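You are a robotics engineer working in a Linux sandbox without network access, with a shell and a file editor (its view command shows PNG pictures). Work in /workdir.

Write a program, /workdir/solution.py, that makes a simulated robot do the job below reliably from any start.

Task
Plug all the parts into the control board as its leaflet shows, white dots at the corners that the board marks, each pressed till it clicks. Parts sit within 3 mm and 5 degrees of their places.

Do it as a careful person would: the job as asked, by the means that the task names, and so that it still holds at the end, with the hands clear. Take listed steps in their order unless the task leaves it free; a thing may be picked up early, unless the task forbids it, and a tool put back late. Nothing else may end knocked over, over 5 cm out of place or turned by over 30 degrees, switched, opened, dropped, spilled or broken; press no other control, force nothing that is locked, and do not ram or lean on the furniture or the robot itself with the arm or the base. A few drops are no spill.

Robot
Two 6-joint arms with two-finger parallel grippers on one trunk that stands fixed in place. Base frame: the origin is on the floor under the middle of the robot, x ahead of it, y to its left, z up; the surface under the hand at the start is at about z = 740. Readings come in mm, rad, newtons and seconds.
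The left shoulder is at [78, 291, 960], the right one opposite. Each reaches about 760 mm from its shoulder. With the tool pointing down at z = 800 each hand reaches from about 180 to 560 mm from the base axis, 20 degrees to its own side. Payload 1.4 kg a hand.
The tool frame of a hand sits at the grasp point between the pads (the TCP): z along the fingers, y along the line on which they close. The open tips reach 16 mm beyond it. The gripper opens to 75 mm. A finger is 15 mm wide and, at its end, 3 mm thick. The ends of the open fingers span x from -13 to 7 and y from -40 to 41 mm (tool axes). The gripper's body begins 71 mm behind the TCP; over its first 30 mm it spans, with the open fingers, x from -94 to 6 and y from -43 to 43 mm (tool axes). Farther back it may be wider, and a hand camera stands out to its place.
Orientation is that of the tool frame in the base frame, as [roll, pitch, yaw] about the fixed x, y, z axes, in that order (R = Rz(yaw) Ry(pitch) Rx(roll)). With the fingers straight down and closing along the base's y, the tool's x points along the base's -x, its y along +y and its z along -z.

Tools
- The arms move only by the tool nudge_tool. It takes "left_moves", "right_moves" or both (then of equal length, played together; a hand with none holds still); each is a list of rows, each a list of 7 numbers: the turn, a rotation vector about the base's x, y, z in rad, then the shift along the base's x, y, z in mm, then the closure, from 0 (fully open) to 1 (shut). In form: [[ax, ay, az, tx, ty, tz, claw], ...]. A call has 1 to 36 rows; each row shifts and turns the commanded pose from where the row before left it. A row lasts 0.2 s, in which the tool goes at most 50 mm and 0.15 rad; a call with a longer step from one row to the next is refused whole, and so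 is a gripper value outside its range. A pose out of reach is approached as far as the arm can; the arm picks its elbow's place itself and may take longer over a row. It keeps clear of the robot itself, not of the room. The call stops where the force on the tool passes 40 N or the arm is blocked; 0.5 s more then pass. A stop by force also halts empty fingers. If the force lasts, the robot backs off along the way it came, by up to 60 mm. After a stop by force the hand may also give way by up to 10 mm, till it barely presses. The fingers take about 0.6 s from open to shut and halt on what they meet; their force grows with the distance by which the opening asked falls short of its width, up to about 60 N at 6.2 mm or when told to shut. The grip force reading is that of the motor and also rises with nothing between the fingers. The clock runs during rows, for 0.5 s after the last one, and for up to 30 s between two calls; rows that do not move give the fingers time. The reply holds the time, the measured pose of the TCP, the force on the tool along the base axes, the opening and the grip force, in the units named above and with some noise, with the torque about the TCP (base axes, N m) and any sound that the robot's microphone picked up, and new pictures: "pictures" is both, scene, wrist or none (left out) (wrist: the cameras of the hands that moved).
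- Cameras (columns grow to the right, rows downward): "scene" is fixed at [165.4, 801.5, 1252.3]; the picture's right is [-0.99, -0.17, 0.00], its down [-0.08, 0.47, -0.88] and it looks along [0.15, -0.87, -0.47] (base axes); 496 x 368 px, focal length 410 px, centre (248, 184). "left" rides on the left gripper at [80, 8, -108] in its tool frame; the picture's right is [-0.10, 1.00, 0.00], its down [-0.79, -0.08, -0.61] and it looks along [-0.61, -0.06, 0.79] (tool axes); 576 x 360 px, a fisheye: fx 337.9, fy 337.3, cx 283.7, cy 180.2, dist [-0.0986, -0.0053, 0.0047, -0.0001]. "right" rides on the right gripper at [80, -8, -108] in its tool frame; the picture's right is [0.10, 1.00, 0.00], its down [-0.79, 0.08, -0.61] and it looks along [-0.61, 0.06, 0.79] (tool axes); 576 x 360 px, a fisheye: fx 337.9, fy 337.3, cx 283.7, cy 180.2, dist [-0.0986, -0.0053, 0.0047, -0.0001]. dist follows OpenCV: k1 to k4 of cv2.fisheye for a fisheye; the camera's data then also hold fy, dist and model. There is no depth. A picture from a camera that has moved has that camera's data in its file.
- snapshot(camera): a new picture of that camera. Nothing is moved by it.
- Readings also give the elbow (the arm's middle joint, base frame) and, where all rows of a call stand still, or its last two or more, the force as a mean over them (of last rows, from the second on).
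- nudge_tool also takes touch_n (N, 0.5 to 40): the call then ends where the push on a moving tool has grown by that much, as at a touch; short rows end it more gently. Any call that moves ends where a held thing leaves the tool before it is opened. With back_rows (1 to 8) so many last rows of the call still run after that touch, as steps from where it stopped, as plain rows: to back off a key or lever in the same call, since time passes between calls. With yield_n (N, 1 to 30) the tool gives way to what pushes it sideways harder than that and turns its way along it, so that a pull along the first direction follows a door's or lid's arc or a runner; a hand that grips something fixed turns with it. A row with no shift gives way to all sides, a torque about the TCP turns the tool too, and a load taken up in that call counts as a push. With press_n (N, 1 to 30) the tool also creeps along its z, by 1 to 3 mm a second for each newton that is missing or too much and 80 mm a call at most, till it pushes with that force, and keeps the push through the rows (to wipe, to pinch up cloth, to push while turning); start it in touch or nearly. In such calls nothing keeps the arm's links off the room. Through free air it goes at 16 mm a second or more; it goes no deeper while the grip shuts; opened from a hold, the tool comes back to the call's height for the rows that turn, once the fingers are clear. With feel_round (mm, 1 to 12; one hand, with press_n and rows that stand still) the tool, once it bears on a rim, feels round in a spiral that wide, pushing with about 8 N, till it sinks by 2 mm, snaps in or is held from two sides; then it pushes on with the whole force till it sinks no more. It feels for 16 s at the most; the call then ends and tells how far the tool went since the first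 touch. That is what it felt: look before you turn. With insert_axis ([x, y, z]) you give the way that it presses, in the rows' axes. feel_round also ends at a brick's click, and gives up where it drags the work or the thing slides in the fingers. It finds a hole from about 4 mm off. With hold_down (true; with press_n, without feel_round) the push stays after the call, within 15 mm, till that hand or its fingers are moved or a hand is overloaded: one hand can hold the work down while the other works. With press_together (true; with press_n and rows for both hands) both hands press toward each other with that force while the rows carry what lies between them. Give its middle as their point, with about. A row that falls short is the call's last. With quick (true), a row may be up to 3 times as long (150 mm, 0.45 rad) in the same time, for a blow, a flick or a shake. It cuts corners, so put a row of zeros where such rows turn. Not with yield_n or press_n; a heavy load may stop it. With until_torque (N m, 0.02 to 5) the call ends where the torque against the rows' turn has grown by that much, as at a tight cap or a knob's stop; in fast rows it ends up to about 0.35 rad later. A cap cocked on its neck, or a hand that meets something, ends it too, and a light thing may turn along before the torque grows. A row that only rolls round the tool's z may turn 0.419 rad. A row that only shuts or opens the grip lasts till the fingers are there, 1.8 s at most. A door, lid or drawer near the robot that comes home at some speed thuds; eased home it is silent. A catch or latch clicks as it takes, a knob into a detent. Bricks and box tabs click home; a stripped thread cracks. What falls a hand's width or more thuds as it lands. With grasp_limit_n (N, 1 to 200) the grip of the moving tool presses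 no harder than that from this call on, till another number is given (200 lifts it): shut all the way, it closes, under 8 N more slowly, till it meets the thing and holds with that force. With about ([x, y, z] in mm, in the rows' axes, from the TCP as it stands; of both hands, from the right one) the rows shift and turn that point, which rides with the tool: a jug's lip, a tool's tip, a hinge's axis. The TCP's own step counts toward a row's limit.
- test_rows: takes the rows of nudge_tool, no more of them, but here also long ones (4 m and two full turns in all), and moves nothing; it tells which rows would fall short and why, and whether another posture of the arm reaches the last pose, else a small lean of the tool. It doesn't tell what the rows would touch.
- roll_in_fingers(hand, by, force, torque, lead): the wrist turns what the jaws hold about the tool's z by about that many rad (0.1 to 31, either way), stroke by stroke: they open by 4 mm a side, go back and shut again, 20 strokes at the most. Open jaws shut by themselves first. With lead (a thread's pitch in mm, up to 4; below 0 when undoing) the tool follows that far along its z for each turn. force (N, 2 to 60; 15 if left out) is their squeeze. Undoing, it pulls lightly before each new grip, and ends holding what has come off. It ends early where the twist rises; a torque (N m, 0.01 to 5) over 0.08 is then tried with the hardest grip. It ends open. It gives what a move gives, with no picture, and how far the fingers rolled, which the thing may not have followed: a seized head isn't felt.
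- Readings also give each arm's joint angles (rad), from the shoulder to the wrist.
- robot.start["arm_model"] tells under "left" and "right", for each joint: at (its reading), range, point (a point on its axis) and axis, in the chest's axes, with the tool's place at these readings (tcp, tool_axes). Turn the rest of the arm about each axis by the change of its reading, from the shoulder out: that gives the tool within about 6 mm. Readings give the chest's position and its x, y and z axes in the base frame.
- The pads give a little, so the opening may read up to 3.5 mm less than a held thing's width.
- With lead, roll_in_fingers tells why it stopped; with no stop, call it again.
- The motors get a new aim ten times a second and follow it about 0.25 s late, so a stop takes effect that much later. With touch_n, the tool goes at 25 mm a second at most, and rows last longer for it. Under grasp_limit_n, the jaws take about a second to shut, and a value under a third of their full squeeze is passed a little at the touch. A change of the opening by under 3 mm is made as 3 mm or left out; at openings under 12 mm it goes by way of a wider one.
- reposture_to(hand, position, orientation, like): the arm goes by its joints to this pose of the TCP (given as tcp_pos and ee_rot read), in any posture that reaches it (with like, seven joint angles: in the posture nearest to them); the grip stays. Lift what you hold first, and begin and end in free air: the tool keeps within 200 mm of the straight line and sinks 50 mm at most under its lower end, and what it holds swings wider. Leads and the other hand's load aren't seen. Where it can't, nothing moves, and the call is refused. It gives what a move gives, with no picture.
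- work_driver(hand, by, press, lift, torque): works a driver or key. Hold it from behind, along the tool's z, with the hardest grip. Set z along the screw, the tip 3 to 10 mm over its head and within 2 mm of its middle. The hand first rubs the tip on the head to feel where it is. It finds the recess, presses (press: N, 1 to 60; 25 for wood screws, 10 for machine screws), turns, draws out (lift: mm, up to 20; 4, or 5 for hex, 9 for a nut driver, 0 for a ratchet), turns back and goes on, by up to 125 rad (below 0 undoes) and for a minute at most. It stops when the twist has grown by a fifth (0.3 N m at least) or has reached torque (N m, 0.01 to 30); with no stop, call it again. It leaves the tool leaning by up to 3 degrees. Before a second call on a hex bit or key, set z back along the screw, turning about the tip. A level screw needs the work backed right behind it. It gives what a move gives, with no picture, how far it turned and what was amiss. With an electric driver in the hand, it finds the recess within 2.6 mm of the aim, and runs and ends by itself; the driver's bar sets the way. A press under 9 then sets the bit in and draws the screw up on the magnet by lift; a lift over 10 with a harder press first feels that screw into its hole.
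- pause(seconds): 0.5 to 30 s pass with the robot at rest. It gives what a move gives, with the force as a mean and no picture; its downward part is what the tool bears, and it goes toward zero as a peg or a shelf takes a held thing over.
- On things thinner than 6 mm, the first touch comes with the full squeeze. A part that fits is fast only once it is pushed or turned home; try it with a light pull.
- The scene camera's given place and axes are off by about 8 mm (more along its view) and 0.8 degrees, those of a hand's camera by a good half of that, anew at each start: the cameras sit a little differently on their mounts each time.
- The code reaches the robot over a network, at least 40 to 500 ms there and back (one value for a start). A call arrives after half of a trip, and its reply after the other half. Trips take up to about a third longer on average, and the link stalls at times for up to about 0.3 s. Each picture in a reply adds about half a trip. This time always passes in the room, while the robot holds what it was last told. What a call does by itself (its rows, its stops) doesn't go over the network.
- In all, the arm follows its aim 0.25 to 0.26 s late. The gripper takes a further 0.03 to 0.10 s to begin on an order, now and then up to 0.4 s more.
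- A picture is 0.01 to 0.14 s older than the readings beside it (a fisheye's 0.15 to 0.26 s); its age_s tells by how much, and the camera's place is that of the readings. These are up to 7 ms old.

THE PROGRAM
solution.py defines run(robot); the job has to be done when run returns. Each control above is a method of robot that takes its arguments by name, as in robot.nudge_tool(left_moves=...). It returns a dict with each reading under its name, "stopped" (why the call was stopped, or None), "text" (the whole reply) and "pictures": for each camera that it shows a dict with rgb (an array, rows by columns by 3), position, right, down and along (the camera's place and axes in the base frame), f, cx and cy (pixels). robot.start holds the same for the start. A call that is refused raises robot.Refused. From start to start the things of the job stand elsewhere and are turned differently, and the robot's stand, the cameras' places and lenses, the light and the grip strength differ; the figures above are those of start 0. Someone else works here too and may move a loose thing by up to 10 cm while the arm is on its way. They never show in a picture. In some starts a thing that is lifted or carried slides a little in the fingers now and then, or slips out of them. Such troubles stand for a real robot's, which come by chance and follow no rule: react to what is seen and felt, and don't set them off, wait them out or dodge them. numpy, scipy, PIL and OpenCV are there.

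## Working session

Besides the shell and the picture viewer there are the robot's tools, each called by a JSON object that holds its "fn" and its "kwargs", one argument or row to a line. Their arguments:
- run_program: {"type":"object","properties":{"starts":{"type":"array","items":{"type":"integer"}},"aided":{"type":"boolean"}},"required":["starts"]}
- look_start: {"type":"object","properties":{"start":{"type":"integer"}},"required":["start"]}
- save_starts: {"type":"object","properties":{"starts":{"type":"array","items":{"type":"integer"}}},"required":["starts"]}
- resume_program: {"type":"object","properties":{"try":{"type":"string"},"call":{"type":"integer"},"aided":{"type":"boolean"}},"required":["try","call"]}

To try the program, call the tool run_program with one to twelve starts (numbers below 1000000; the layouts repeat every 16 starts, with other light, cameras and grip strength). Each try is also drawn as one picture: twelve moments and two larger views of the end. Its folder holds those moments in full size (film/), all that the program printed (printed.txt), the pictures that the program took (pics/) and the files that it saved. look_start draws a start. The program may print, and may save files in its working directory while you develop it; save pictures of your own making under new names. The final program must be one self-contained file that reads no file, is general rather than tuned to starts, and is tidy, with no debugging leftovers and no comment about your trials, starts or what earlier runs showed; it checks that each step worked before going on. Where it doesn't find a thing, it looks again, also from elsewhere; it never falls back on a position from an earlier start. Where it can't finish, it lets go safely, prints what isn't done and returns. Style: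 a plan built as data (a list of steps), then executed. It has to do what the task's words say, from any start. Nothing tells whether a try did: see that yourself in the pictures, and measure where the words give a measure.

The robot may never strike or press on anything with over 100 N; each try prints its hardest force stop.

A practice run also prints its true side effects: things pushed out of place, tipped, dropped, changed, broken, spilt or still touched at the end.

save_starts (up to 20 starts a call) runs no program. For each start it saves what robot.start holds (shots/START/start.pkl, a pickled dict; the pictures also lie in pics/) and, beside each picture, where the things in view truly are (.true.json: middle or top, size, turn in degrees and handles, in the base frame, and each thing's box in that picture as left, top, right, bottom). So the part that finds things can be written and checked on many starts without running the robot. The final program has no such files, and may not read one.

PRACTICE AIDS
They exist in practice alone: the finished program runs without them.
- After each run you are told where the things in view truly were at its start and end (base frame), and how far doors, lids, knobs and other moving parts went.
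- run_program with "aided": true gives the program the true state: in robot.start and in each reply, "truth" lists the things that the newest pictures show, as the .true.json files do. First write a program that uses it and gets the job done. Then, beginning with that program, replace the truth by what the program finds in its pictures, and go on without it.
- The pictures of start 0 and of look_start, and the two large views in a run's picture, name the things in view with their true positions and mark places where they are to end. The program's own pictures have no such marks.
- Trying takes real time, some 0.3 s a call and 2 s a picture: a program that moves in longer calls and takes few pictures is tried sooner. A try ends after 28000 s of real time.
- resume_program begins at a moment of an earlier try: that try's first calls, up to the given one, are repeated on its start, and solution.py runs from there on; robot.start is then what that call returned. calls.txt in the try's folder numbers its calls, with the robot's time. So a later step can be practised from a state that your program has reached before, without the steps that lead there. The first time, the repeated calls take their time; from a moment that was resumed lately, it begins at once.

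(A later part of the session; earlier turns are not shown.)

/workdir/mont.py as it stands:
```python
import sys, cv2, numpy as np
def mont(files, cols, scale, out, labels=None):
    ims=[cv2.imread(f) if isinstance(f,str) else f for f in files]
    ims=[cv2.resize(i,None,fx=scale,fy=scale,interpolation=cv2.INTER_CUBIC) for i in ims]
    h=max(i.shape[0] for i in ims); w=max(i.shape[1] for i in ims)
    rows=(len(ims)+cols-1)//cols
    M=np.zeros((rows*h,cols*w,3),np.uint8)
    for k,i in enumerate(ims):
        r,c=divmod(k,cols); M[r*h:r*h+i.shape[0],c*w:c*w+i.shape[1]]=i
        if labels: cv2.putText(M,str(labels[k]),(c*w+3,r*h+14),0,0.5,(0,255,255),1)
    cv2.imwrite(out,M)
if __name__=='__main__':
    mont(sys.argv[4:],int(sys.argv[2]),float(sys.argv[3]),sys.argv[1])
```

View /workdir/v/a.png

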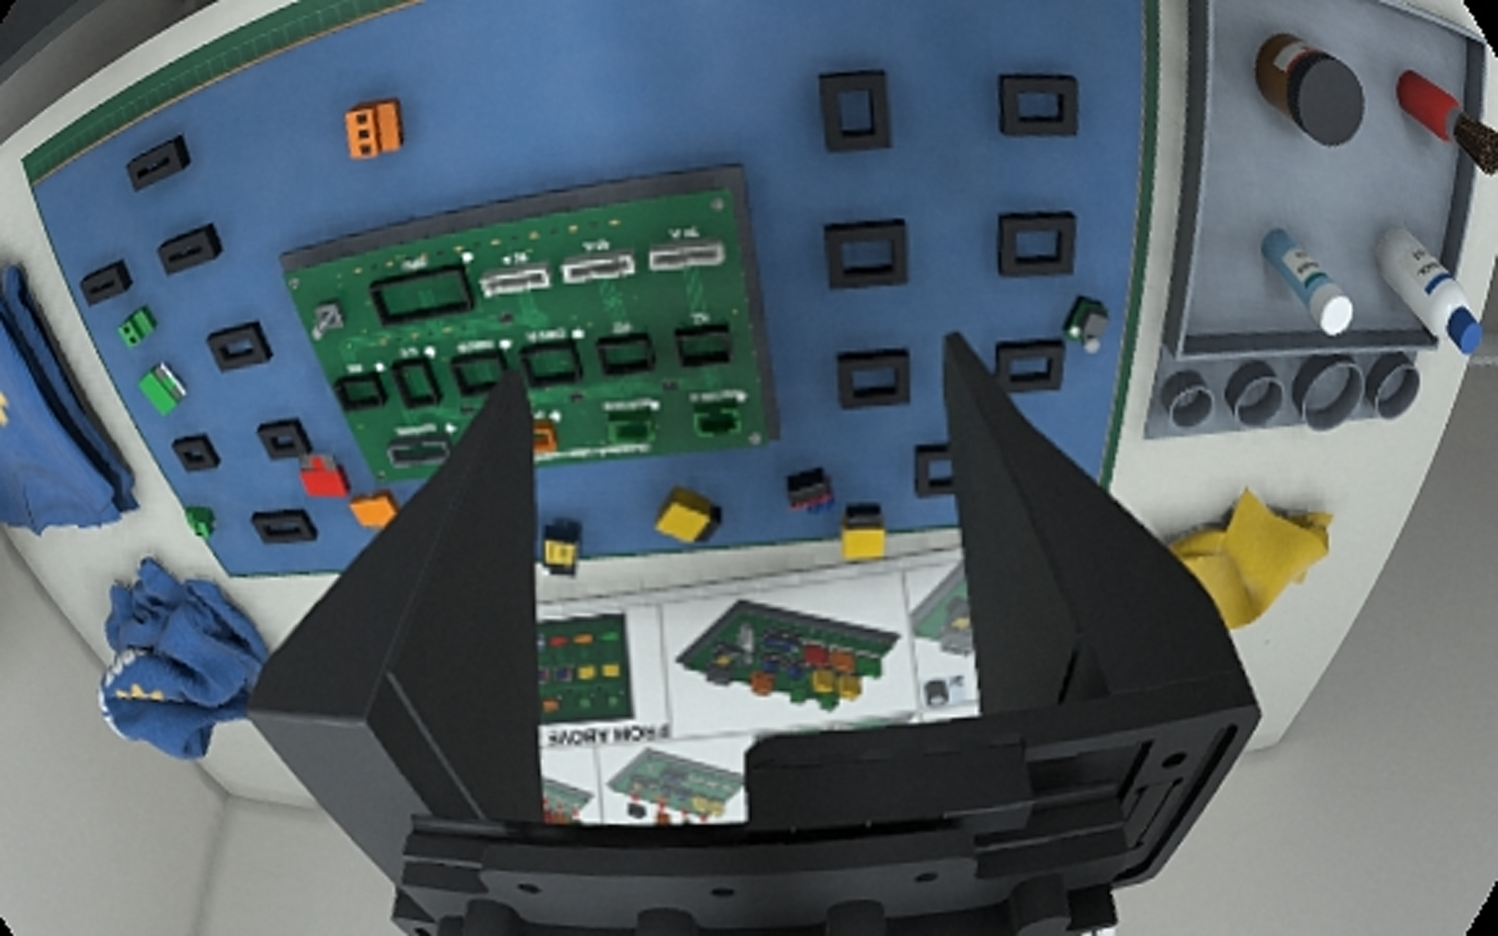

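View /workdir/v/b.png

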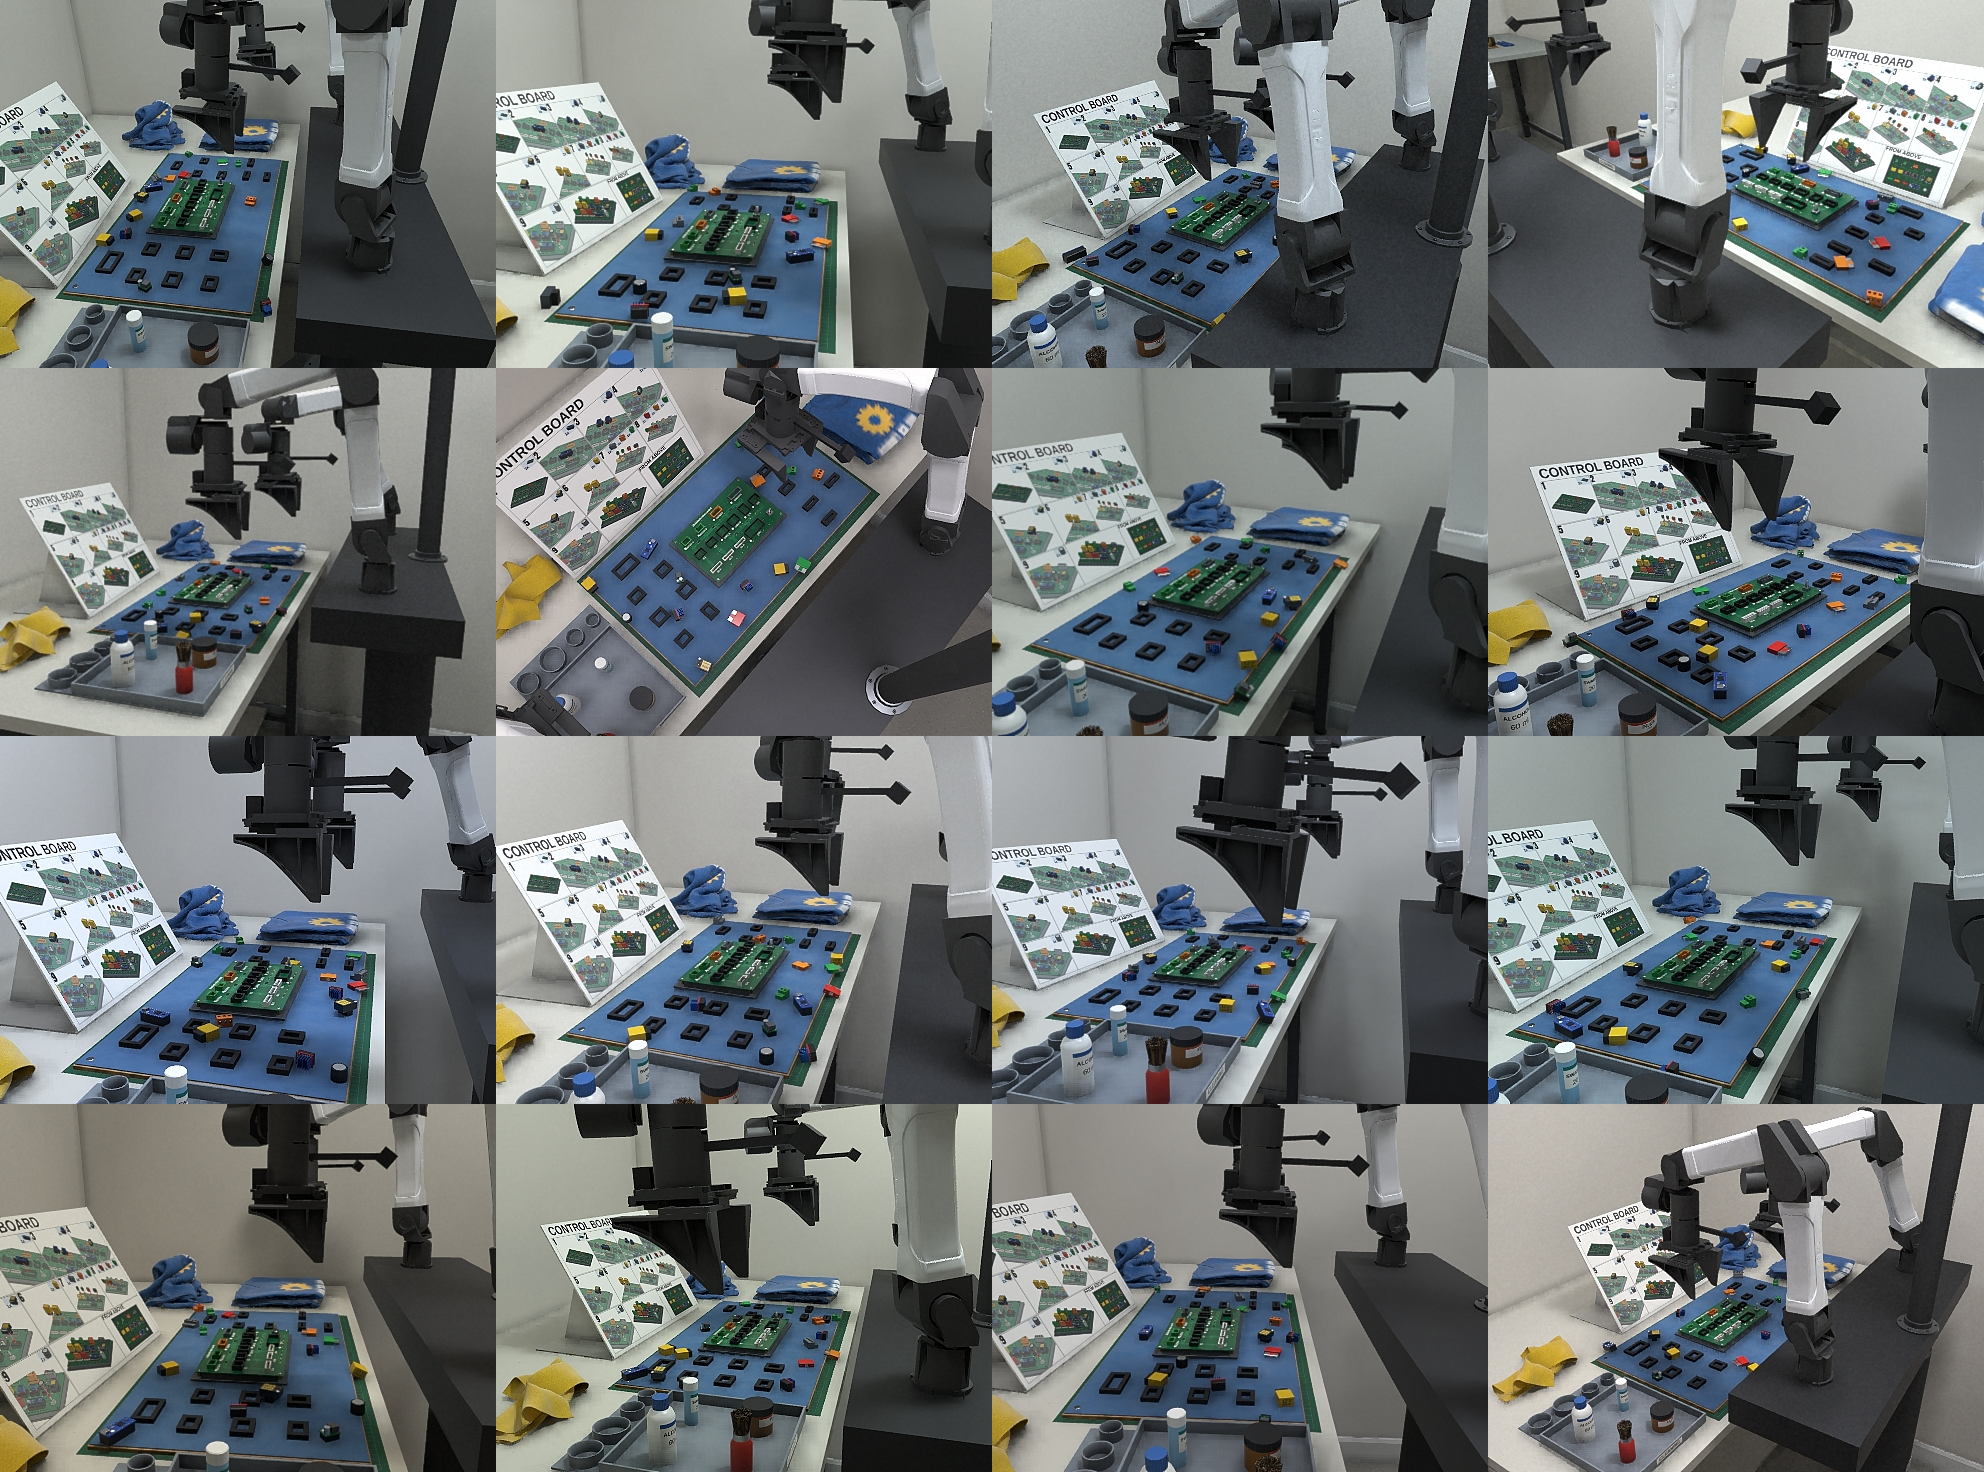

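```bash
cd /workdir; python3 -c "
import json,glob
for s in range(16):
    T={}
    for c in ['scene','left','right']:
        for t in json.load(open(f'shots/{s}/pics/000_{c}.true.json'))['things']:
            T[(t['name'],tuple(t['centre']))]=t
    print('start',s,len(T))
    for k,t in sorted(T.items()):
        print('   %-26s'%t['name'],[int(x) for x in t['centre']],[int(x) for x in t['size']],int(t['yaw']),t['tilt'],[int(x) for x in t['foot_top_z']], {a:b for a,b in t.items() if a not in('name','centre','size','yaw','tilt','foot_top_z','box')} or '')
"
```

```text
start 0 16
   folded club t-shirt        [380, -418, 771] [215, 244, 21] -89 0 [761, 781] 
   four-way terminal block    [553, -90, 755] [30, 15, 22] -54 90 [748, 763] 
   green blade fuse           [401, -216, 752] [29, 9, 30] 18 90 [748, 757] 
   motor driver               [213, 316, 751] [23, 17, 22] -63 97 [739, 764] 
   motor driver               [529, 158, 756] [23, 17, 22] 105 90 [748, 765] 
   orange blade fuse          [520, -98, 752] [29, 9, 30] -84 90 [748, 757] 
   plug-in relay              [539, 91, 756] [23, 16, 31] -37 90 [748, 764] 
   plug-in relay              [562, 185, 756] [23, 16, 31] 86 90 [748, 764] 
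   processor module           [542, -42, 758] [45, 19, 19] -153 0 [748, 767] 
   receiver module            [552, 13, 758] [20, 30, 20] 73 0 [748, 768] 
   red blade fuse             [484, -124, 752] [29, 9, 30] 82 90 [748, 757] 
   regulator module           [432, 302, 757] [16, 22, 19] 69 0 [748, 767] 
   speed knob                 [225, 193, 752] [20, 20, 16] -56 29 [738, 766] 
   three-way terminal block   [288, -9, 755] [23, 15, 22] -9 90 [748, 763] 
   two-way terminal block     [354, -209, 755] [15, 15, 22] 10 90 [748, 763] 
   two-way terminal block     [510, -253, 755] [15, 15, 22] 164 90 [748, 763] 
start 1 16
   control board              [465, 80, 768] [232, 152, 40] -90 0 [748, 788] 
   four-way terminal block    [571, 24, 755] [30, 15, 22] -69 90 [748, 763] 
   green blade fuse           [304, -174, 752] [29, 9, 30] -46 90 [748, 757] 
   motor driver               [344, 63, 756] [23, 17, 22] -57 90 [748, 765] 
   motor driver               [513, 365, 756] [23, 17, 22] 13 90 [748, 765] 
   orange blade fuse          [294, 77, 752] [29, 9, 30] -26 90 [748, 757] 
   plug-in relay              [402, 305, 756] [23, 16, 31] -70 90 [748, 764] 
   plug-in relay              [590, 103, 756] [23, 16, 31] 101 90 [748, 764] 
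   processor module           [325, 148, 758] [45, 19, 19] -148 0 [748, 767] 
   receiver module            [649, 344, 750] [20, 30, 20] 173 90 [740, 760] 
   red blade fuse             [356, -42, 752] [29, 9, 30] 51 90 [748, 757] 
   regulator module           [412, 246, 757] [16, 22, 19] 29 0 [748, 767] 
   speed knob                 [538, 303, 756] [20, 20, 16] -39 0 [748, 764] 
   three-way terminal block   [551, -196, 755] [23, 15, 22] -52 90 [748, 763] 
   two-way terminal block     [344, -127, 755] [15, 15, 22] 78 90 [748, 763] 
   two-way terminal block     [609, -214, 755] [15, 15, 22] -38 90 [748, 763] 
start 2 16
   control board              [415, -20, 768] [232, 152, 40] -90 0 [748, 788] 
   four-way terminal block    [440, -219, 755] [30, 15, 22] 2 90 [748, 763] 
   green blade fuse           [526, -77, 752] [29, 9, 30] -122 90 [748, 757] 
   motor driver               [540, 258, 756] [23, 17, 22] 52 90 [748, 765] 
   motor driver               [554, 126, 756] [23, 17, 22] -60 90 [748, 765] 
   orange blade fuse          [239, -173, 752] [29, 9, 30] -79 90 [748, 757] 
   plug-in relay              [226, 272, 752] [23, 16, 31] 173 90 [740, 765] 
   plug-in relay              [530, 24, 756] [23, 16, 31] 55 90 [748, 764] 
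   processor module           [597, 254, 749] [45, 19, 19] -103 86 [739, 759] 
   receiver module            [290, 100, 758] [20, 30, 20] -33 0 [748, 768] 
   red blade fuse             [239, -87, 752] [29, 9, 30] -176 90 [748, 757] 
   regulator module           [360, 219, 757] [16, 22, 19] -177 0 [748, 767] 
   speed knob                 [261, 8, 756] [20, 20, 16] 149 0 [748, 764] 
   three-way terminal block   [395, -250, 755] [23, 15, 22] 46 90 [748, 763] 
   two-way terminal block     [341, -237, 755] [15, 15, 22] 124 90 [748, 763] 
   two-way terminal block     [496, -266, 755] [15, 15, 22] 154 90 [748, 763] 
start 3 16
   dusting brush              [390, 365, 783] [28, 28, 78] -90 0 [744, 822] 
   four-way terminal block    [646, -266, 755] [30, 15, 22] -83 90 [748, 763] 
   green blade fuse           [658, -105, 752] [29, 9, 30] 109 90 [748, 757] 
   motor driver               [323, 111, 751] [23, 17, 22] -80 115 [738, 764] 
   motor driver               [593, -263, 756] [23, 17, 22] 142 90 [748, 765] 
   orange blade fuse          [387, -324, 752] [29, 9, 30] -136 90 [748, 757] 
   plug-in relay              [353, -115, 756] [23, 16, 31] -25 90 [748, 764] 
   plug-in relay              [664, 94, 756] [23, 16, 31] -159 90 [748, 764] 
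   processor module           [631, -54, 758] [45, 19, 19] -20 0 [748, 767] 
   receiver module            [657, -8, 758] [20, 30, 20] -45 0 [748, 768] 
   red blade fuse             [480, -339, 752] [29, 9, 30] 52 90 [748, 757] 
   regulator module           [392, -37, 757] [16, 22, 19] 165 0 [748, 767] 
   speed knob                 [528, 27, 756] [20, 20, 16] 119 0 [748, 764] 
   three-way terminal block   [344, -402, 755] [23, 15, 22] -68 90 [748, 763] 
   two-way terminal block     [359, -254, 755] [15, 15, 22] 1 90 [748, 763] 
   two-way terminal block     [607, -300, 755] [15, 15, 22] 97 90 [748, 763] 
start 4 16
   flux jar                   [345, 465, 765] [44, 44, 43] -90 0 [744, 787] 
   four-way terminal block    [598, -9, 755] [30, 15, 22] -78 90 [748, 763] 
   green blade fuse           [399, -204, 752] [29, 9, 30] -63 90 [748, 757] 
   motor driver               [269, 167, 748] [23, 17, 22] -41 90 [740, 757] 
   motor driver               [323, 344, 756] [23, 17, 22] 5 90 [748, 765] 
   orange blade fuse          [568, -206, 752] [29, 9, 30] -90 90 [748, 757] 
   plug-in relay              [419, 386, 754] [23, 16, 31] 167 112 [740, 768] 
   plug-in relay              [432, 279, 756] [23, 16, 31] 115 90 [748, 764] 
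   processor module           [488, 362, 758] [45, 19, 19] -149 0 [748, 767] 
   receiver module            [291, 303, 758] [20, 30, 20] -116 0 [748, 768] 
   red blade fuse             [465, -133, 752] [29, 9, 30] 132 90 [748, 757] 
   regulator module           [341, 196, 757] [16, 22, 19] 40 0 [748, 767] 
   speed knob                 [520, 283, 756] [20, 20, 16] 63 0 [748, 764] 
   three-way terminal block   [321, 126, 755] [23, 15, 22] 16 90 [748, 763] 
   two-way terminal block     [576, 230, 755] [15, 15, 22] -107 90 [748, 763] 
   two-way terminal block     [586, 136, 755] [15, 15, 22] -36 90 [748, 763] 
start 5 16
   dusting brush              [290, 415, 783] [28, 28, 78] -90 0 [744, 822] 
   four-way terminal block    [506, -312, 755] [30, 15, 22] -48 90 [748, 763] 
   green blade fuse           [238, -116, 752] [29, 9, 30] 13 90 [748, 757] 
   motor driver               [297, 3, 756] [23, 17, 22] -99 90 [748, 765] 
   motor driver               [363, 146, 756] [23, 17, 22] -22 90 [748, 765] 
   orange blade fuse          [451, -208, 752] [29, 9, 30] -106 90 [748, 757] 
   plug-in relay              [266, -77, 756] [23, 16, 31] 140 90 [748, 764] 
   plug-in relay              [549, 226, 756] [23, 16, 31] 89 90 [748, 764] 
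   processor module           [514, 83, 758] [45, 19, 19] 104 0 [748, 767] 
   receiver module            [250, 187, 758] [20, 30, 20] 109 0 [748, 768] 
   red blade fuse             [267, 69, 752] [29, 9, 30] -78 90 [748, 757] 
   regulator module           [418, 86, 757] [16, 22, 19] -126 0 [748, 767] 
   speed knob                 [439, 223, 756] [20, 20, 16] -22 0 [748, 764] 
   three-way terminal block   [354, -314, 755] [23, 15, 22] -74 90 [748, 763] 
   two-way terminal block     [407, -281, 755] [15, 15, 22] -57 90 [748, 763] 
   two-way terminal block     [547, -256, 755] [15, 15, 22] -16 90 [748, 763] 
start 6 16
   control board              [515, -20, 768] [232, 152, 40] -90 0 [748, 788] 
   four-way terminal block    [386, -245, 755] [30, 15, 22] 158 90 [748, 763] 
   green blade fuse           [570, -310, 752] [29, 9, 30] -147 90 [748, 757] 
   motor driver               [327, 120, 753] [23, 17, 22] -172 96 [739, 767] 
   motor driver               [406, 185, 756] [23, 17, 22] -158 90 [748, 765] 
   orange blade fuse          [320, -263, 748] [29, 9, 30] 172 88 [740, 757] 
   plug-in relay              [349, 188, 756] [23, 16, 31] -145 90 [748, 764] 
   plug-in relay              [363, 60, 756] [23, 16, 31] 175 90 [748, 764] 
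   processor module           [396, -20, 758] [45, 19, 19] 96 0 [748, 767] 
   receiver module            [347, -7, 758] [20, 30, 20] 124 0 [748, 768] 
   red blade fuse             [644, -42, 752] [29, 9, 30] 50 90 [748, 757] 
   regulator module           [324, 256, 753] [16, 22, 19] -66 35 [739, 767] 
   speed knob                 [582, 114, 756] [20, 20, 16] -75 0 [748, 764] 
   three-way terminal block   [691, -266, 751] [23, 15, 22] 142 111 [740, 762] 
   two-way terminal block     [501, -258, 755] [15, 15, 22] -122 90 [748, 763] 
   two-way terminal block     [656, 54, 755] [15, 15, 22] 72 90 [748, 763] 
start 7 16
   folded club t-shirt        [480, -418, 771] [215, 244, 21] -89 0 [761, 781] 
   four-way terminal block    [358, -108, 755] [30, 15, 22] -78 90 [748, 763] 
   green blade fuse           [649, 61, 752] [29, 9, 30] -115 90 [748, 757] 
   motor driver               [386, 74, 756] [23, 17, 22] -41 90 [748, 765] 
   motor driver               [655, 234, 756] [23, 17, 22] -103 90 [748, 765] 
   orange blade fuse          [399, -54, 752] [29, 9, 30] 63 90 [748, 757] 
   plug-in relay              [454, 239, 756] [23, 16, 31] 6 90 [748, 764] 
   plug-in relay              [533, 176, 756] [23, 16, 31] -170 90 [748, 764] 
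   processor module           [380, 286, 758] [45, 19, 19] -47 0 [748, 767] 
   receiver module            [659, 175, 758] [20, 30, 20] 39 0 [748, 768] 
   red blade fuse             [384, 145, 752] [29, 9, 30] 94 90 [748, 757] 
   regulator module           [663, 347, 749] [16, 22, 19] 174 0 [740, 759] 
   speed knob                 [459, 281, 756] [20, 20, 16] -173 0 [748, 764] 
   three-way terminal block   [476, -178, 755] [23, 15, 22] 19 90 [748, 763] 
   two-way terminal block     [368, -259, 755] [15, 15, 22] -44 90 [748, 763] 
   two-way terminal block     [628, -265, 755] [15, 15, 22] -146 90 [748, 763] 
start 8 16
   flux jar                   [345, 465, 765] [44, 44, 43] -90 0 [744, 787] 
   four-way terminal block    [293, -32, 755] [30, 15, 22] -112 90 [748, 763] 
   green blade fuse           [310, -153, 752] [29, 9, 30] -14 90 [748, 757] 
   motor driver               [327, 75, 756] [23, 17, 22] 165 90 [748, 765] 
   motor driver               [343, 314, 756] [23, 17, 22] 165 90 [748, 765] 
   orange blade fuse          [347, -17, 752] [29, 9, 30] -177 90 [748, 757] 
   plug-in relay              [425, -56, 756] [23, 16, 31] -102 90 [748, 764] 
   plug-in relay              [485, 273, 756] [23, 16, 31] -32 90 [748, 764] 
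   processor module           [577, 239, 758] [45, 19, 19] 165 0 [748, 767] 
   receiver module            [305, 139, 758] [20, 30, 20] -42 0 [748, 768] 
   red blade fuse             [290, 24, 752] [29, 9, 30] 41 90 [748, 757] 
   regulator module           [611, -28, 757] [16, 22, 19] -122 0 [748, 767] 
   speed knob                 [298, 334, 756] [20, 20, 16] -25 0 [748, 764] 
   three-way terminal block   [475, 222, 755] [23, 15, 22] -154 90 [748, 763] 
   two-way terminal block     [573, -210, 755] [15, 15, 22] 33 90 [748, 763] 
   two-way terminal block     [599, -126, 755] [15, 15, 22] -85 90 [748, 763] 
start 9 16
   control board              [465, -70, 768] [232, 152, 40] -90 0 [748, 788] 
   four-way terminal block    [610, -343, 755] [30, 15, 22] 95 90 [748, 763] 
   green blade fuse           [287, -125, 752] [29, 9, 30] 117 90 [748, 757] 
   motor driver               [273, 175, 748] [23, 17, 22] 112 100 [738, 758] 
   motor driver               [468, 100, 756] [23, 17, 22] 107 90 [748, 765] 
   orange blade fuse          [348, -122, 752] [29, 9, 30] 153 90 [748, 757] 
   plug-in relay              [289, -170, 756] [23, 16, 31] -174 90 [748, 764] 
   plug-in relay              [510, 213, 756] [23, 16, 31] 128 90 [748, 764] 
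   processor module           [308, 51, 758] [45, 19, 19] 122 0 [748, 767] 
   receiver module            [598, -134, 758] [20, 30, 20] -168 0 [748, 768] 
   red blade fuse             [275, -35, 749] [29, 9, 30] -179 90 [740, 758] 
   regulator module           [337, 140, 757] [16, 22, 19] 41 0 [748, 767] 
   speed knob                 [320, 211, 756] [20, 20, 16] 26 0 [748, 764] 
   three-way terminal block   [473, -237, 755] [23, 15, 22] -113 90 [748, 763] 
   two-way terminal block     [350, 20, 755] [15, 15, 22] -20 90 [748, 763] 
   two-way terminal block     [408, -253, 755] [15, 15, 22] 149 90 [748, 763] 
start 10 16
   dusting brush              [440, 415, 783] [28, 28, 78] -90 0 [744, 822] 
   four-way terminal block    [619, -280, 755] [30, 15, 22] 116 90 [748, 763] 
   green blade fuse           [375, 46, 749] [29, 9, 30] -171 90 [740, 758] 
   motor driver               [423, 46, 756] [23, 17, 22] 10 90 [748, 765] 
   motor driver               [679, 49, 756] [23, 17, 22] -114 90 [748, 765] 
   orange blade fuse          [436, -121, 752] [29, 9, 30] -148 90 [748, 757] 
   plug-in relay              [436, -74, 756] [23, 16, 31] -51 90 [748, 764] 
   plug-in relay              [445, 131, 756] [23, 16, 31] -176 90 [748, 764] 
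   processor module           [377, 139, 755] [45, 19, 19] 119 21 [739, 771] 
   receiver module            [691, -67, 758] [20, 30, 20] 57 0 [748, 768] 
   red blade fuse             [509, -222, 752] [29, 9, 30] 77 90 [748, 757] 
   regulator module           [694, 4, 757] [16, 22, 19] 104 0 [748, 767] 
   speed knob                 [387, -145, 756] [20, 20, 16] 155 0 [748, 764] 
   three-way terminal block   [398, -328, 755] [23, 15, 22] 93 90 [748, 763] 
   two-way terminal block     [409, -196, 755] [15, 15, 22] 52 90 [748, 763] 
   two-way terminal block     [703, -340, 755] [15, 15, 22] 110 90 [748, 763] 
start 11 16
   folded club t-shirt        [480, -418, 771] [215, 244, 21] -89 0 [761, 781] 
   four-way terminal block    [382, -184, 755] [30, 15, 22] -89 90 [748, 763] 
   green blade fuse           [623, -119, 752] [29, 9, 30] -39 90 [748, 757] 
   motor driver               [412, 341, 751] [23, 17, 22] -178 90 [740, 763] 
   motor driver               [654, 268, 756] [23, 17, 22] -97 90 [748, 765] 
   orange blade fuse          [445, -143, 752] [29, 9, 30] -90 90 [748, 757] 
   plug-in relay              [377, -24, 756] [23, 16, 31] 66 90 [748, 764] 
   plug-in relay              [518, 303, 756] [23, 16, 31] -63 90 [748, 764] 
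   processor module           [593, 310, 758] [45, 19, 19] 165 0 [748, 767] 
   receiver module            [627, 99, 758] [20, 30, 20] -87 0 [748, 768] 
   red blade fuse             [345, -198, 752] [29, 9, 30] 88 90 [748, 757] 
   regulator module           [314, 59, 748] [16, 22, 19] -47 82 [739, 757] 
   speed knob                 [325, 270, 752] [20, 20, 16] -177 28 [740, 764] 
   three-way terminal block   [688, -246, 751] [23, 15, 22] 68 112 [740, 762] 
   two-way terminal block     [369, -96, 755] [15, 15, 22] -18 90 [748, 763] 
   two-way terminal block     [385, 136, 755] [15, 15, 22] -34 90 [748, 763] 
start 12 16
   folded club t-shirt        [380, -418, 771] [215, 244, 21] -89 0 [761, 781] 
   four-way terminal block    [559, -133, 755] [30, 15, 22] -19 90 [748, 763] 
   green blade fuse           [262, -63, 752] [29, 9, 30] 87 90 [748, 757] 
   motor driver               [299, 2, 756] [23, 17, 22] -85 90 [748, 765] 
   motor driver               [401, 239, 756] [23, 17, 22] 8 90 [748, 765] 
   orange blade fuse          [305, -109, 752] [29, 9, 30] -92 90 [748, 757] 
   plug-in relay              [225, 72, 752] [23, 16, 31] -175 90 [740, 764] 
   plug-in relay              [537, 113, 756] [23, 16, 31] -49 90 [748, 764] 
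   processor module           [543, 310, 758] [45, 19, 19] -115 0 [748, 767] 
   receiver module            [360, 190, 758] [20, 30, 20] -106 0 [748, 768] 
   red blade fuse             [485, -212, 752] [29, 9, 30] 68 90 [748, 757] 
   regulator module           [281, 284, 757] [16, 22, 19] 120 0 [748, 767] 
   speed knob                 [240, 213, 756] [20, 20, 16] -166 0 [748, 764] 
   three-way terminal block   [570, -257, 755] [23, 15, 22] -66 90 [748, 763] 
   two-way terminal block     [520, -87, 755] [15, 15, 22] 13 90 [748, 763] 
   two-way terminal block     [533, -222, 755] [15, 15, 22] 28 90 [748, 763] 
start 13 16
   dusting brush              [290, 365, 783] [28, 28, 78] -90 0 [744, 822] 
   four-way terminal block    [274, -100, 755] [30, 15, 22] 122 90 [748, 763] 
   green blade fuse           [498, -382, 752] [29, 9, 30] -70 90 [748, 757] 
   motor driver               [258, -157, 756] [23, 17, 22] 85 90 [748, 765] 
   motor driver               [278, 122, 756] [23, 17, 22] -41 90 [748, 765] 
   orange blade fuse          [226, -68, 748] [29, 9, 30] -93 103 [740, 755] 
   plug-in relay              [507, 30, 756] [23, 16, 31] 127 90 [748, 764] 
   plug-in relay              [547, 18, 756] [23, 16, 31] 151 90 [748, 764] 
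   processor module           [553, 147, 758] [45, 19, 19] -123 0 [748, 767] 
   receiver module            [505, 147, 758] [20, 30, 20] -173 0 [748, 768] 
   red blade fuse             [268, 4, 752] [29, 9, 30] -164 90 [748, 757] 
   regulator module           [525, -140, 757] [16, 22, 19] 124 0 [748, 767] 
   speed knob                 [450, 162, 756] [20, 20, 16] -84 0 [748, 764] 
   three-way terminal block   [281, -265, 755] [23, 15, 22] 41 90 [748, 763] 
   two-way terminal block     [241, -306, 755] [15, 15, 22] 87 90 [748, 763] 
   two-way terminal block     [365, -342, 755] [15, 15, 22] -5 90 [748, 763] 
start 14 16
   flux jar                   [345, 265, 765] [44, 44, 43] -90 0 [744, 787] 
   four-way terminal block    [403, -349, 755] [30, 15, 22] 102 90 [748, 763] 
   green blade fuse           [391, -263, 752] [29, 9, 30] 73 90 [748, 757] 
   motor driver               [288, -96, 756] [23, 17, 22] -108 90 [748, 765] 
   motor driver               [414, 95, 756] [23, 17, 22] 14 90 [748, 765] 
   orange blade fuse          [501, -408, 752] [29, 9, 30] -16 90 [748, 757] 
   plug-in relay              [314, 127, 756] [23, 16, 31] -166 90 [748, 764] 
   plug-in relay              [512, 90, 756] [23, 16, 31] -106 90 [748, 764] 
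   processor module           [575, -101, 758] [45, 19, 19] -91 0 [748, 767] 
   receiver module            [340, -95, 758] [20, 30, 20] -28 0 [748, 768] 
   red blade fuse             [328, -35, 752] [29, 9, 30] -13 90 [748, 757] 
   regulator module           [342, 192, 751] [16, 22, 19] 171 82 [739, 763] 
   speed knob                 [483, 23, 756] [20, 20, 16] 173 0 [748, 764] 
   three-way terminal block   [318, -188, 755] [23, 15, 22] 161 90 [748, 763] 
   two-way terminal block     [290, -299, 755] [15, 15, 22] -69 90 [748, 763] 
   two-way terminal block     [619, -399, 755] [15, 15, 22] -168 90 [748, 763] 
start 15 16
   control board              [415, 80, 768] [232, 152, 40] -90 0 [748, 788] 
   four-way terminal block    [557, -198, 755] [30, 15, 22] 36 90 [748, 763] 
   green blade fuse           [226, 43, 750] [29, 9, 30] -127 94 [740, 759] 
   motor driver               [295, 78, 756] [23, 17, 22] -179 90 [748, 765] 
   motor driver               [545, 104, 756] [23, 17, 22] -61 90 [748, 765] 
   orange blade fuse          [509, -83, 752] [29, 9, 30] 62 90 [748, 757] 
   plug-in relay              [242, 217, 756] [23, 16, 31] -112 90 [748, 764] 
   plug-in relay              [433, 274, 756] [23, 16, 31] -15 90 [748, 764] 
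   processor module           [582, 330, 756] [45, 19, 19] -18 18 [739, 772] 
   receiver module            [522, 236, 758] [20, 30, 20] 135 0 [748, 768] 
   red blade fuse             [284, 206, 752] [29, 9, 30] -26 90 [748, 757] 
   regulator module           [403, 359, 757] [16, 22, 19] -99 0 [748, 767] 
   speed knob                 [285, -11, 756] [20, 20, 16] 75 0 [748, 764] 
   three-way terminal block   [274, -130, 755] [23, 15, 22] -9 90 [748, 763] 
   two-way terminal block     [368, -122, 755] [15, 15, 22] -148 90 [748, 763] 
   two-way terminal block     [429, -214, 755] [15, 15, 22] 32 90 [748, 763] 
```

{"fn": "look_start", "kwargs": {
  "start": 5
}}

```text
time_s: 0.0
left_tcp_pos: [274.2, 447.6, 964.1]
left_ee_rot: [-3.14, -0.012, -3.131]
left_wrist_force: [0.4, 1.1, 0.6]
left_ft_torque: [0.01, 0.03, -0.02]
left_finger_gap: 75.0
left_grip_force: 0.1
left_joint angles: [-0.518, 0.11, 0.0, 1.777, 1.267, 1.574, -0.508]
left_elbow: [101.8, 324.0, 1222.1]
right_tcp_pos: [346.9, -188.9, 966.3]
right_ee_rot: [-3.133, 0.001, -3.131]
right_wrist_force: [0.3, 0.3, -1.0]
right_ft_torque: [0.01, -0.02, 0.01]
right_finger_gap: 75.0
right_grip_force: 0.0
right_joint angles: [0.33, 0.297, 0.0, 1.538, 1.309, 1.58, 0.319]
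right_elbow: [152.0, -269.0, 1211.7]
chest position: [0.1, -0.1, 960.2]
chest axes: [[1.0, 0.0, 0.0], [0.0, 1.0, 0.0], [0.0, 0.0, 1.0]]
pictures: runs/002_start5/pics/000_scene.png, runs/002_start5/pics/000_right.png, runs/002_start5/pics/000_left.png
```

```bash
cd /workdir; python3 mont.py v/a.png 1 3 shots/5/pics/000_scene.png; ls runs runs/*
```

```text
runs:
002_start5

runs/002_start5:
pics
```

View /workdir/v/a.png

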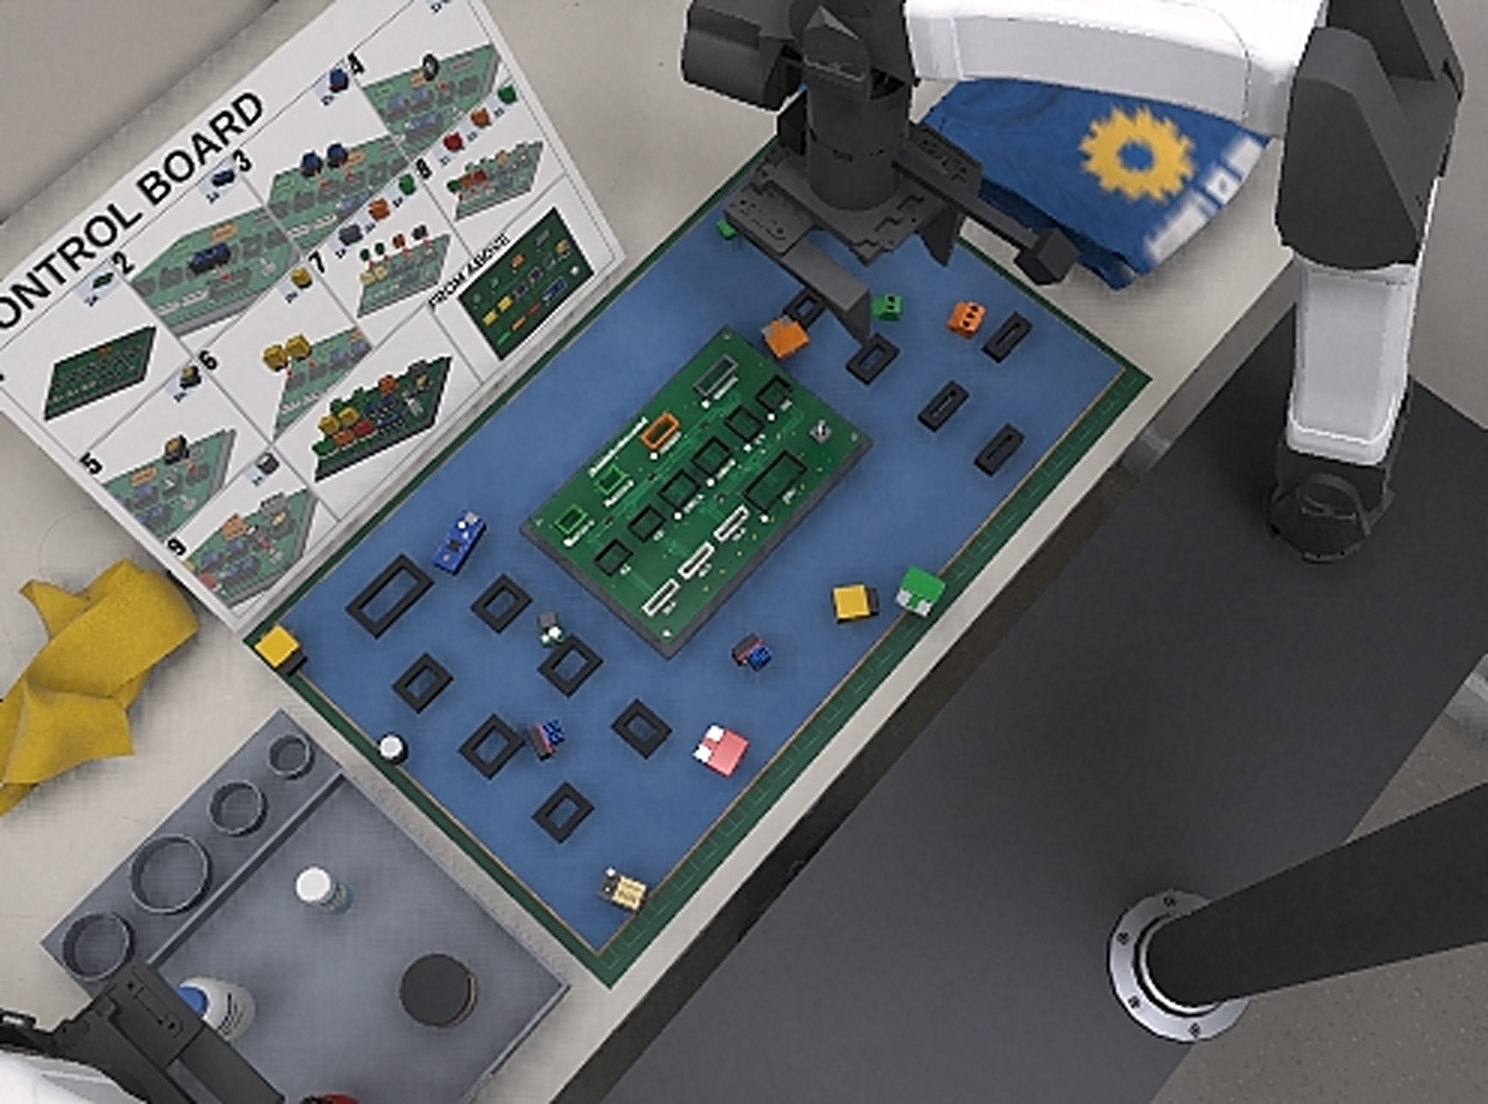

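View /workdir/runs/002_start5/pics/000_right.png

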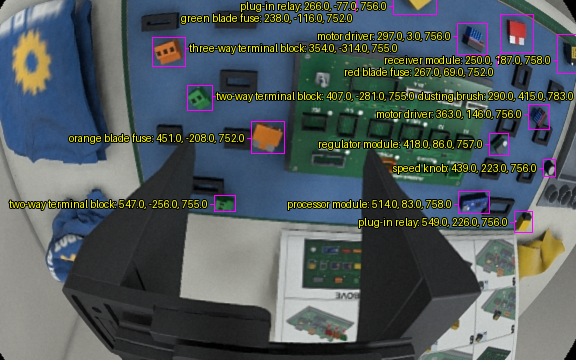

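```bash
cd /workdir; cat > base0.py <<'E'
import numpy as np, pickle, time, os
from scipy.spatial.transform import Rotation as Rot
DOWN=np.diag([-1.,1,-1])
def rv(v): return Rot.from_rotvec(v).as_matrix()
def Rz(a): return rv([0,0,np.radians(a)])
def Ry(a): return rv([0,np.radians(a),0])
def Rx(a): return rv([np.radians(a),0,0])
class Arm:
    def __init__(s,robot,side):
        s.r=robot; s.side=side; s.last=robot.start; s.claw=0.0
        s.p,s.R=s.meas()
    def meas(s):
        return np.array(s.last[s.side+'_tcp_pos']),Rot.from_euler('xyz',s.last[s.side+'_ee_rot']).as_matrix()
    def rows(s,rows,**k):
        s.last=s.r.nudge_tool(**{s.side+'_moves':[[float(x) for x in r] for r in rows]},**k)
        return s.last
    def go(s,p,R,step=30,still=2,frommeas=True,**k):
        p0,R0=s.meas() if frommeas else (s.p,s.R)
        d=np.array(p)-p0; w=Rot.from_matrix(R@R0.T).as_rotvec()
        n=int(max(1,np.ceil(np.linalg.norm(d)/step),np.ceil(np.linalg.norm(w)/0.12)))
        r=s.rows([list(w/n)+list(d/n)+[s.claw]]*n+[[0]*6+[s.claw]]*still,**k)
        s.p,s.R=np.array(p,float),R
        p1,R1=s.meas()
        print(s.side,'go',np.round(p,1),'err',np.round(p1-p,1),np.round(np.degrees(Rot.from_matrix(R1@R.T).as_rotvec()),2),r['stopped'],'F',r[s.side+'_wrist_force'],'t',r['time_s'])
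        return r
E
cat base0.py > solution.py; cat >> solution.py <<'E'
def run(robot):
    print(os.getcwd(), os.listdir('.'), os.path.exists('/workdir/base0.py'), os.cpu_count())
    print([a for a in dir(robot) if not a.startswith('_')])
    L=Arm(robot,'left'); R=Arm(robot,'right')
    log=[]
    def shot(a):
        t=time.time()
        r=robot.snapshot(camera=a.side); log.append((a.last,r)); print('snap',time.time()-t, list(r.keys()))
    # leaflet
    for y,z in [(200,1000),(100,1000),(0,1000),(-80,1000),(-80,900),(0,900),(100,900),(200,900)]:
        L.go([560+(z-900)*0.4,y,z-60],Ry(-35)@DOWN); shot(L)
    print(L.last['text'])
    L.go([400,200,950],DOWN)
    for x,y in [(420,110),(420,30),(420,-50),(470,-50),(470,30),(470,110)]:
        L.go([x,y,830],Ry(15)@DOWN); shot(L)
    for i in range(4):
        r=L.rows([[0,0,0,0,0,0,0]]*2); print(r['left_tcp_pos'],r['left_wrist_force'])
    for i in range(8):
        r=L.rows([[0,0,0,1,0,0,0]]); print(r['left_tcp_pos'],r['left_wrist_force'])
    for i in range(8):
        r=L.rows([[0,0,0,0,1,0,0]]); print(r['left_tcp_pos'],r['left_wrist_force'])
    for i in range(8):
        r=L.rows([[0,0,0,0,-1,0,0]]); print(r['left_tcp_pos'],r['left_wrist_force'])
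    for i in range(8):
        r=L.rows([[0,0,0,0,0,1,0]]); print(r['left_tcp_pos'],r['left_wrist_force'])
    print(robot.test_rows(left_moves=[[0,0,0,400,0,0,0]]))
    pickle.dump(log,open('log.pkl','wb'))
E
```

```text
(no output)
```

{"fn": "run_program", "kwargs": {
  "starts": [0],
  "aided": true
}}

```text
start 0: the program ran to its end; ended at 56 s after 66 calls; force stops 0; side effects: none; picture: runs/003_start0/film.png
truly, at the start (base frame, mm): processor module middle [542.0, -42.0, 758.0], turned -153.0 degrees; regulator module middle [432.0, 302.0, 757.0], turned 69.0 degrees; receiver module middle [552.0, 13.0, 758.0], turned 73.0 degrees; motor driver middle [213.0, 316.0, 751.0], turned -63.0 degrees; motor driver middle [529.0, 158.0, 756.0], turned 105.0 degrees; plug-in relay middle [539.0, 91.0, 756.0], turned -37.0 degrees; plug-in relay middle [562.0, 185.0, 756.0], turned 86.0 degrees; green blade fuse middle [401.0, -216.0, 752.0], turned 18.0 degrees; orange blade fuse middle [520.0, -98.0, 752.0], turned -84.0 degrees; red blade fuse middle [484.0, -124.0, 752.0], turned 82.0 degrees; two-way terminal block middle [354.0, -209.0, 755.0], turned 10.0 degrees; two-way terminal block middle [510.0, -253.0, 755.0], turned 164.0 degrees; three-way terminal block middle [288.0, -9.0, 755.0], turned -9.0 degrees; four-way terminal block middle [553.0, -90.0, 755.0], turned -54.0 degrees; speed knob middle [225.0, 193.0, 752.0], turned -56.0 degrees; folded club t-shirt middle [380.0, -418.0, 771.0], turned -89.0 degrees
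truly, at the end (base frame, mm): processor module middle [542.0, -42.0, 758.0], turned -153.0 degrees; regulator module middle [432.0, 302.0, 757.0], turned 69.0 degrees; receiver module middle [552.0, 13.0, 758.0], turned 73.0 degrees; motor driver middle [213.0, 316.0, 751.0], turned -63.0 degrees; motor driver middle [529.0, 158.0, 756.0], turned 105.0 degrees; plug-in relay middle [539.0, 91.0, 756.0], turned -37.0 degrees; plug-in relay middle [562.0, 185.0, 756.0], turned 86.0 degrees; green blade fuse middle [401.0, -216.0, 752.0], turned 18.0 degrees; orange blade fuse middle [520.0, -98.0, 752.0], turned -84.0 degrees; red blade fuse middle [484.0, -124.0, 752.0], turned 82.0 degrees; two-way terminal block middle [354.0, -209.0, 755.0], turned 10.0 degrees; two-way terminal block middle [510.0, -253.0, 755.0], turned 164.0 degrees; three-way terminal block middle [288.0, -9.0, 755.0], turned -9.0 degrees; speed knob middle [225.0, 193.0, 752.0], turned -56.0 degrees; control board middle [415.0, 30.0, 768.0], turned -90.0 degrees; blue project board middle [405.0, 30.0, 749.0], turned -90.0 degrees
 1: joint 4 at its end (1 is at the shoulder); short by 398.0 mm and 0.0 rad; no clear posture reaches the last pose from here)', 'truth': [{'name': 'processor module', 'centre': [542.0, -42.0, 758.0], 'size': [45.0, 19.0, 19.0], 'yaw': -153.0, 'tilt': 0, 'foot_top_z': [748.0, 767.0]}, {'name': 'regulator module', 'centre': [432.0, 302.0, 757.0], 'size': [16.0, 22.0, 19.0], 'yaw': 69.0, 'tilt': 0, 'foot_top_z': [748.0, 767.0]}, {'name': 'receiver module', 'centre': [552.0, 13.0, 758.0], 'size': [20.0, 30.0, 20.0], 'yaw': 73.0, 'tilt': 0, 'foot_top_z': [748.0, 768.0]}, {'name': 'motor driver', 'centre': [213.0, 316.0, 751.0], 'size': [23.0, 17.0, 22.0], 'yaw': -63.0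, 'tilt': 97, 'foot_top_z': [739.0, 764.0]}, {'name': 'motor driver', 'centre': [529.0, 158.0, 756.0], 'size': [23.0, 17.0, 22.0], 'yaw': 105.0, 'tilt': 90, 'foot_top_z': [748.0, 765.0]}, {'name': 'plug-in relay', 'centre': [539.0, 91.0, 756.0], 'size': [23.0, 16.0, 31.0], 'yaw': -37.0, 'tilt': 90, 'foot_top_z': [748.0, 764.0]}, {'name': 'plug-in relay', 'centre': [562.0, 185.0, 756.0], 'size': [23.0, 16.0, 31.0], 'yaw': 86.0, 'tilt': 90, 'foot_top_z': [748.0, 764.0]}, {'name': 'green blade fuse', 'centre': [401.0, -216.0, 752.0], 'size': [29.0, 9.0, 30.0], 'yaw': 18.0, 'tilt': 90, 'foot_top_z': [748.0, 757.0]}, {'name': 'orange blade fuse', 'centre': [520.0, -98.0, 752.0], 'size': [29.0, 9.0, 30.0], 'yaw': -84.0, 'tilt': 90, 'foot_top_z': [748.0, 757.0]}, {'name': 'red blade fuse', 'centre': [484.0, -124.0, 752.0], 'size': [29.0, 9.0, 30.0], 'yaw': 82.0, 'tilt': 90, 'foot_top_z': [748.0, 757.0]}, {'name': 'two-way terminal block', 'centre': [354.0, -209.0, 755.0], 'size': [15.0, 15.0, 22.0], 'yaw': 10.0, 'tilt': 90, 'foot_top_z': [748.0, 763.0]}, {'name': 'two-way terminal block', 'centre': [510.0, -253.0, 755.0], 'size': [15.0, 15.0, 22.0], 'yaw': 164.0, 'tilt': 90, 'foot_top_z': [748.0, 763.0]}, {'name': 'three-way terminal block', 'centre': [288.0, -9.0, 755.0], 'size': [23.0, 15.0, 22.0], 'yaw': -9.0, 'tilt': 90, 'foot_top_z': [748.0, 763.0]}, {'name': 'four-way terminal block', 'centre': [553.0, -90.0, 755.0], 'size': [30.0, 15.0, 22.0], 'yaw': -54.0, 'tilt': 90, 'foot_top_z': [748.0, 763.0]}, {'name': 'speed knob', 'centre': [225.0, 193.0, 752.0], 'size': [20.0, 20.0, 16.0], 'yaw': -56.0, 'tilt': 29, 'foot_top_z': [738.0, 766.0]}, {'name': 'control board', 'centre': [415.0, 30.0, 768.0], 'size': [232.0, 152.0, 40.0], 'yaw': -90.0, 'tilt': 0, 'foot_top_z': [748.0,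 788.0]}], 'pictures': {}}
```

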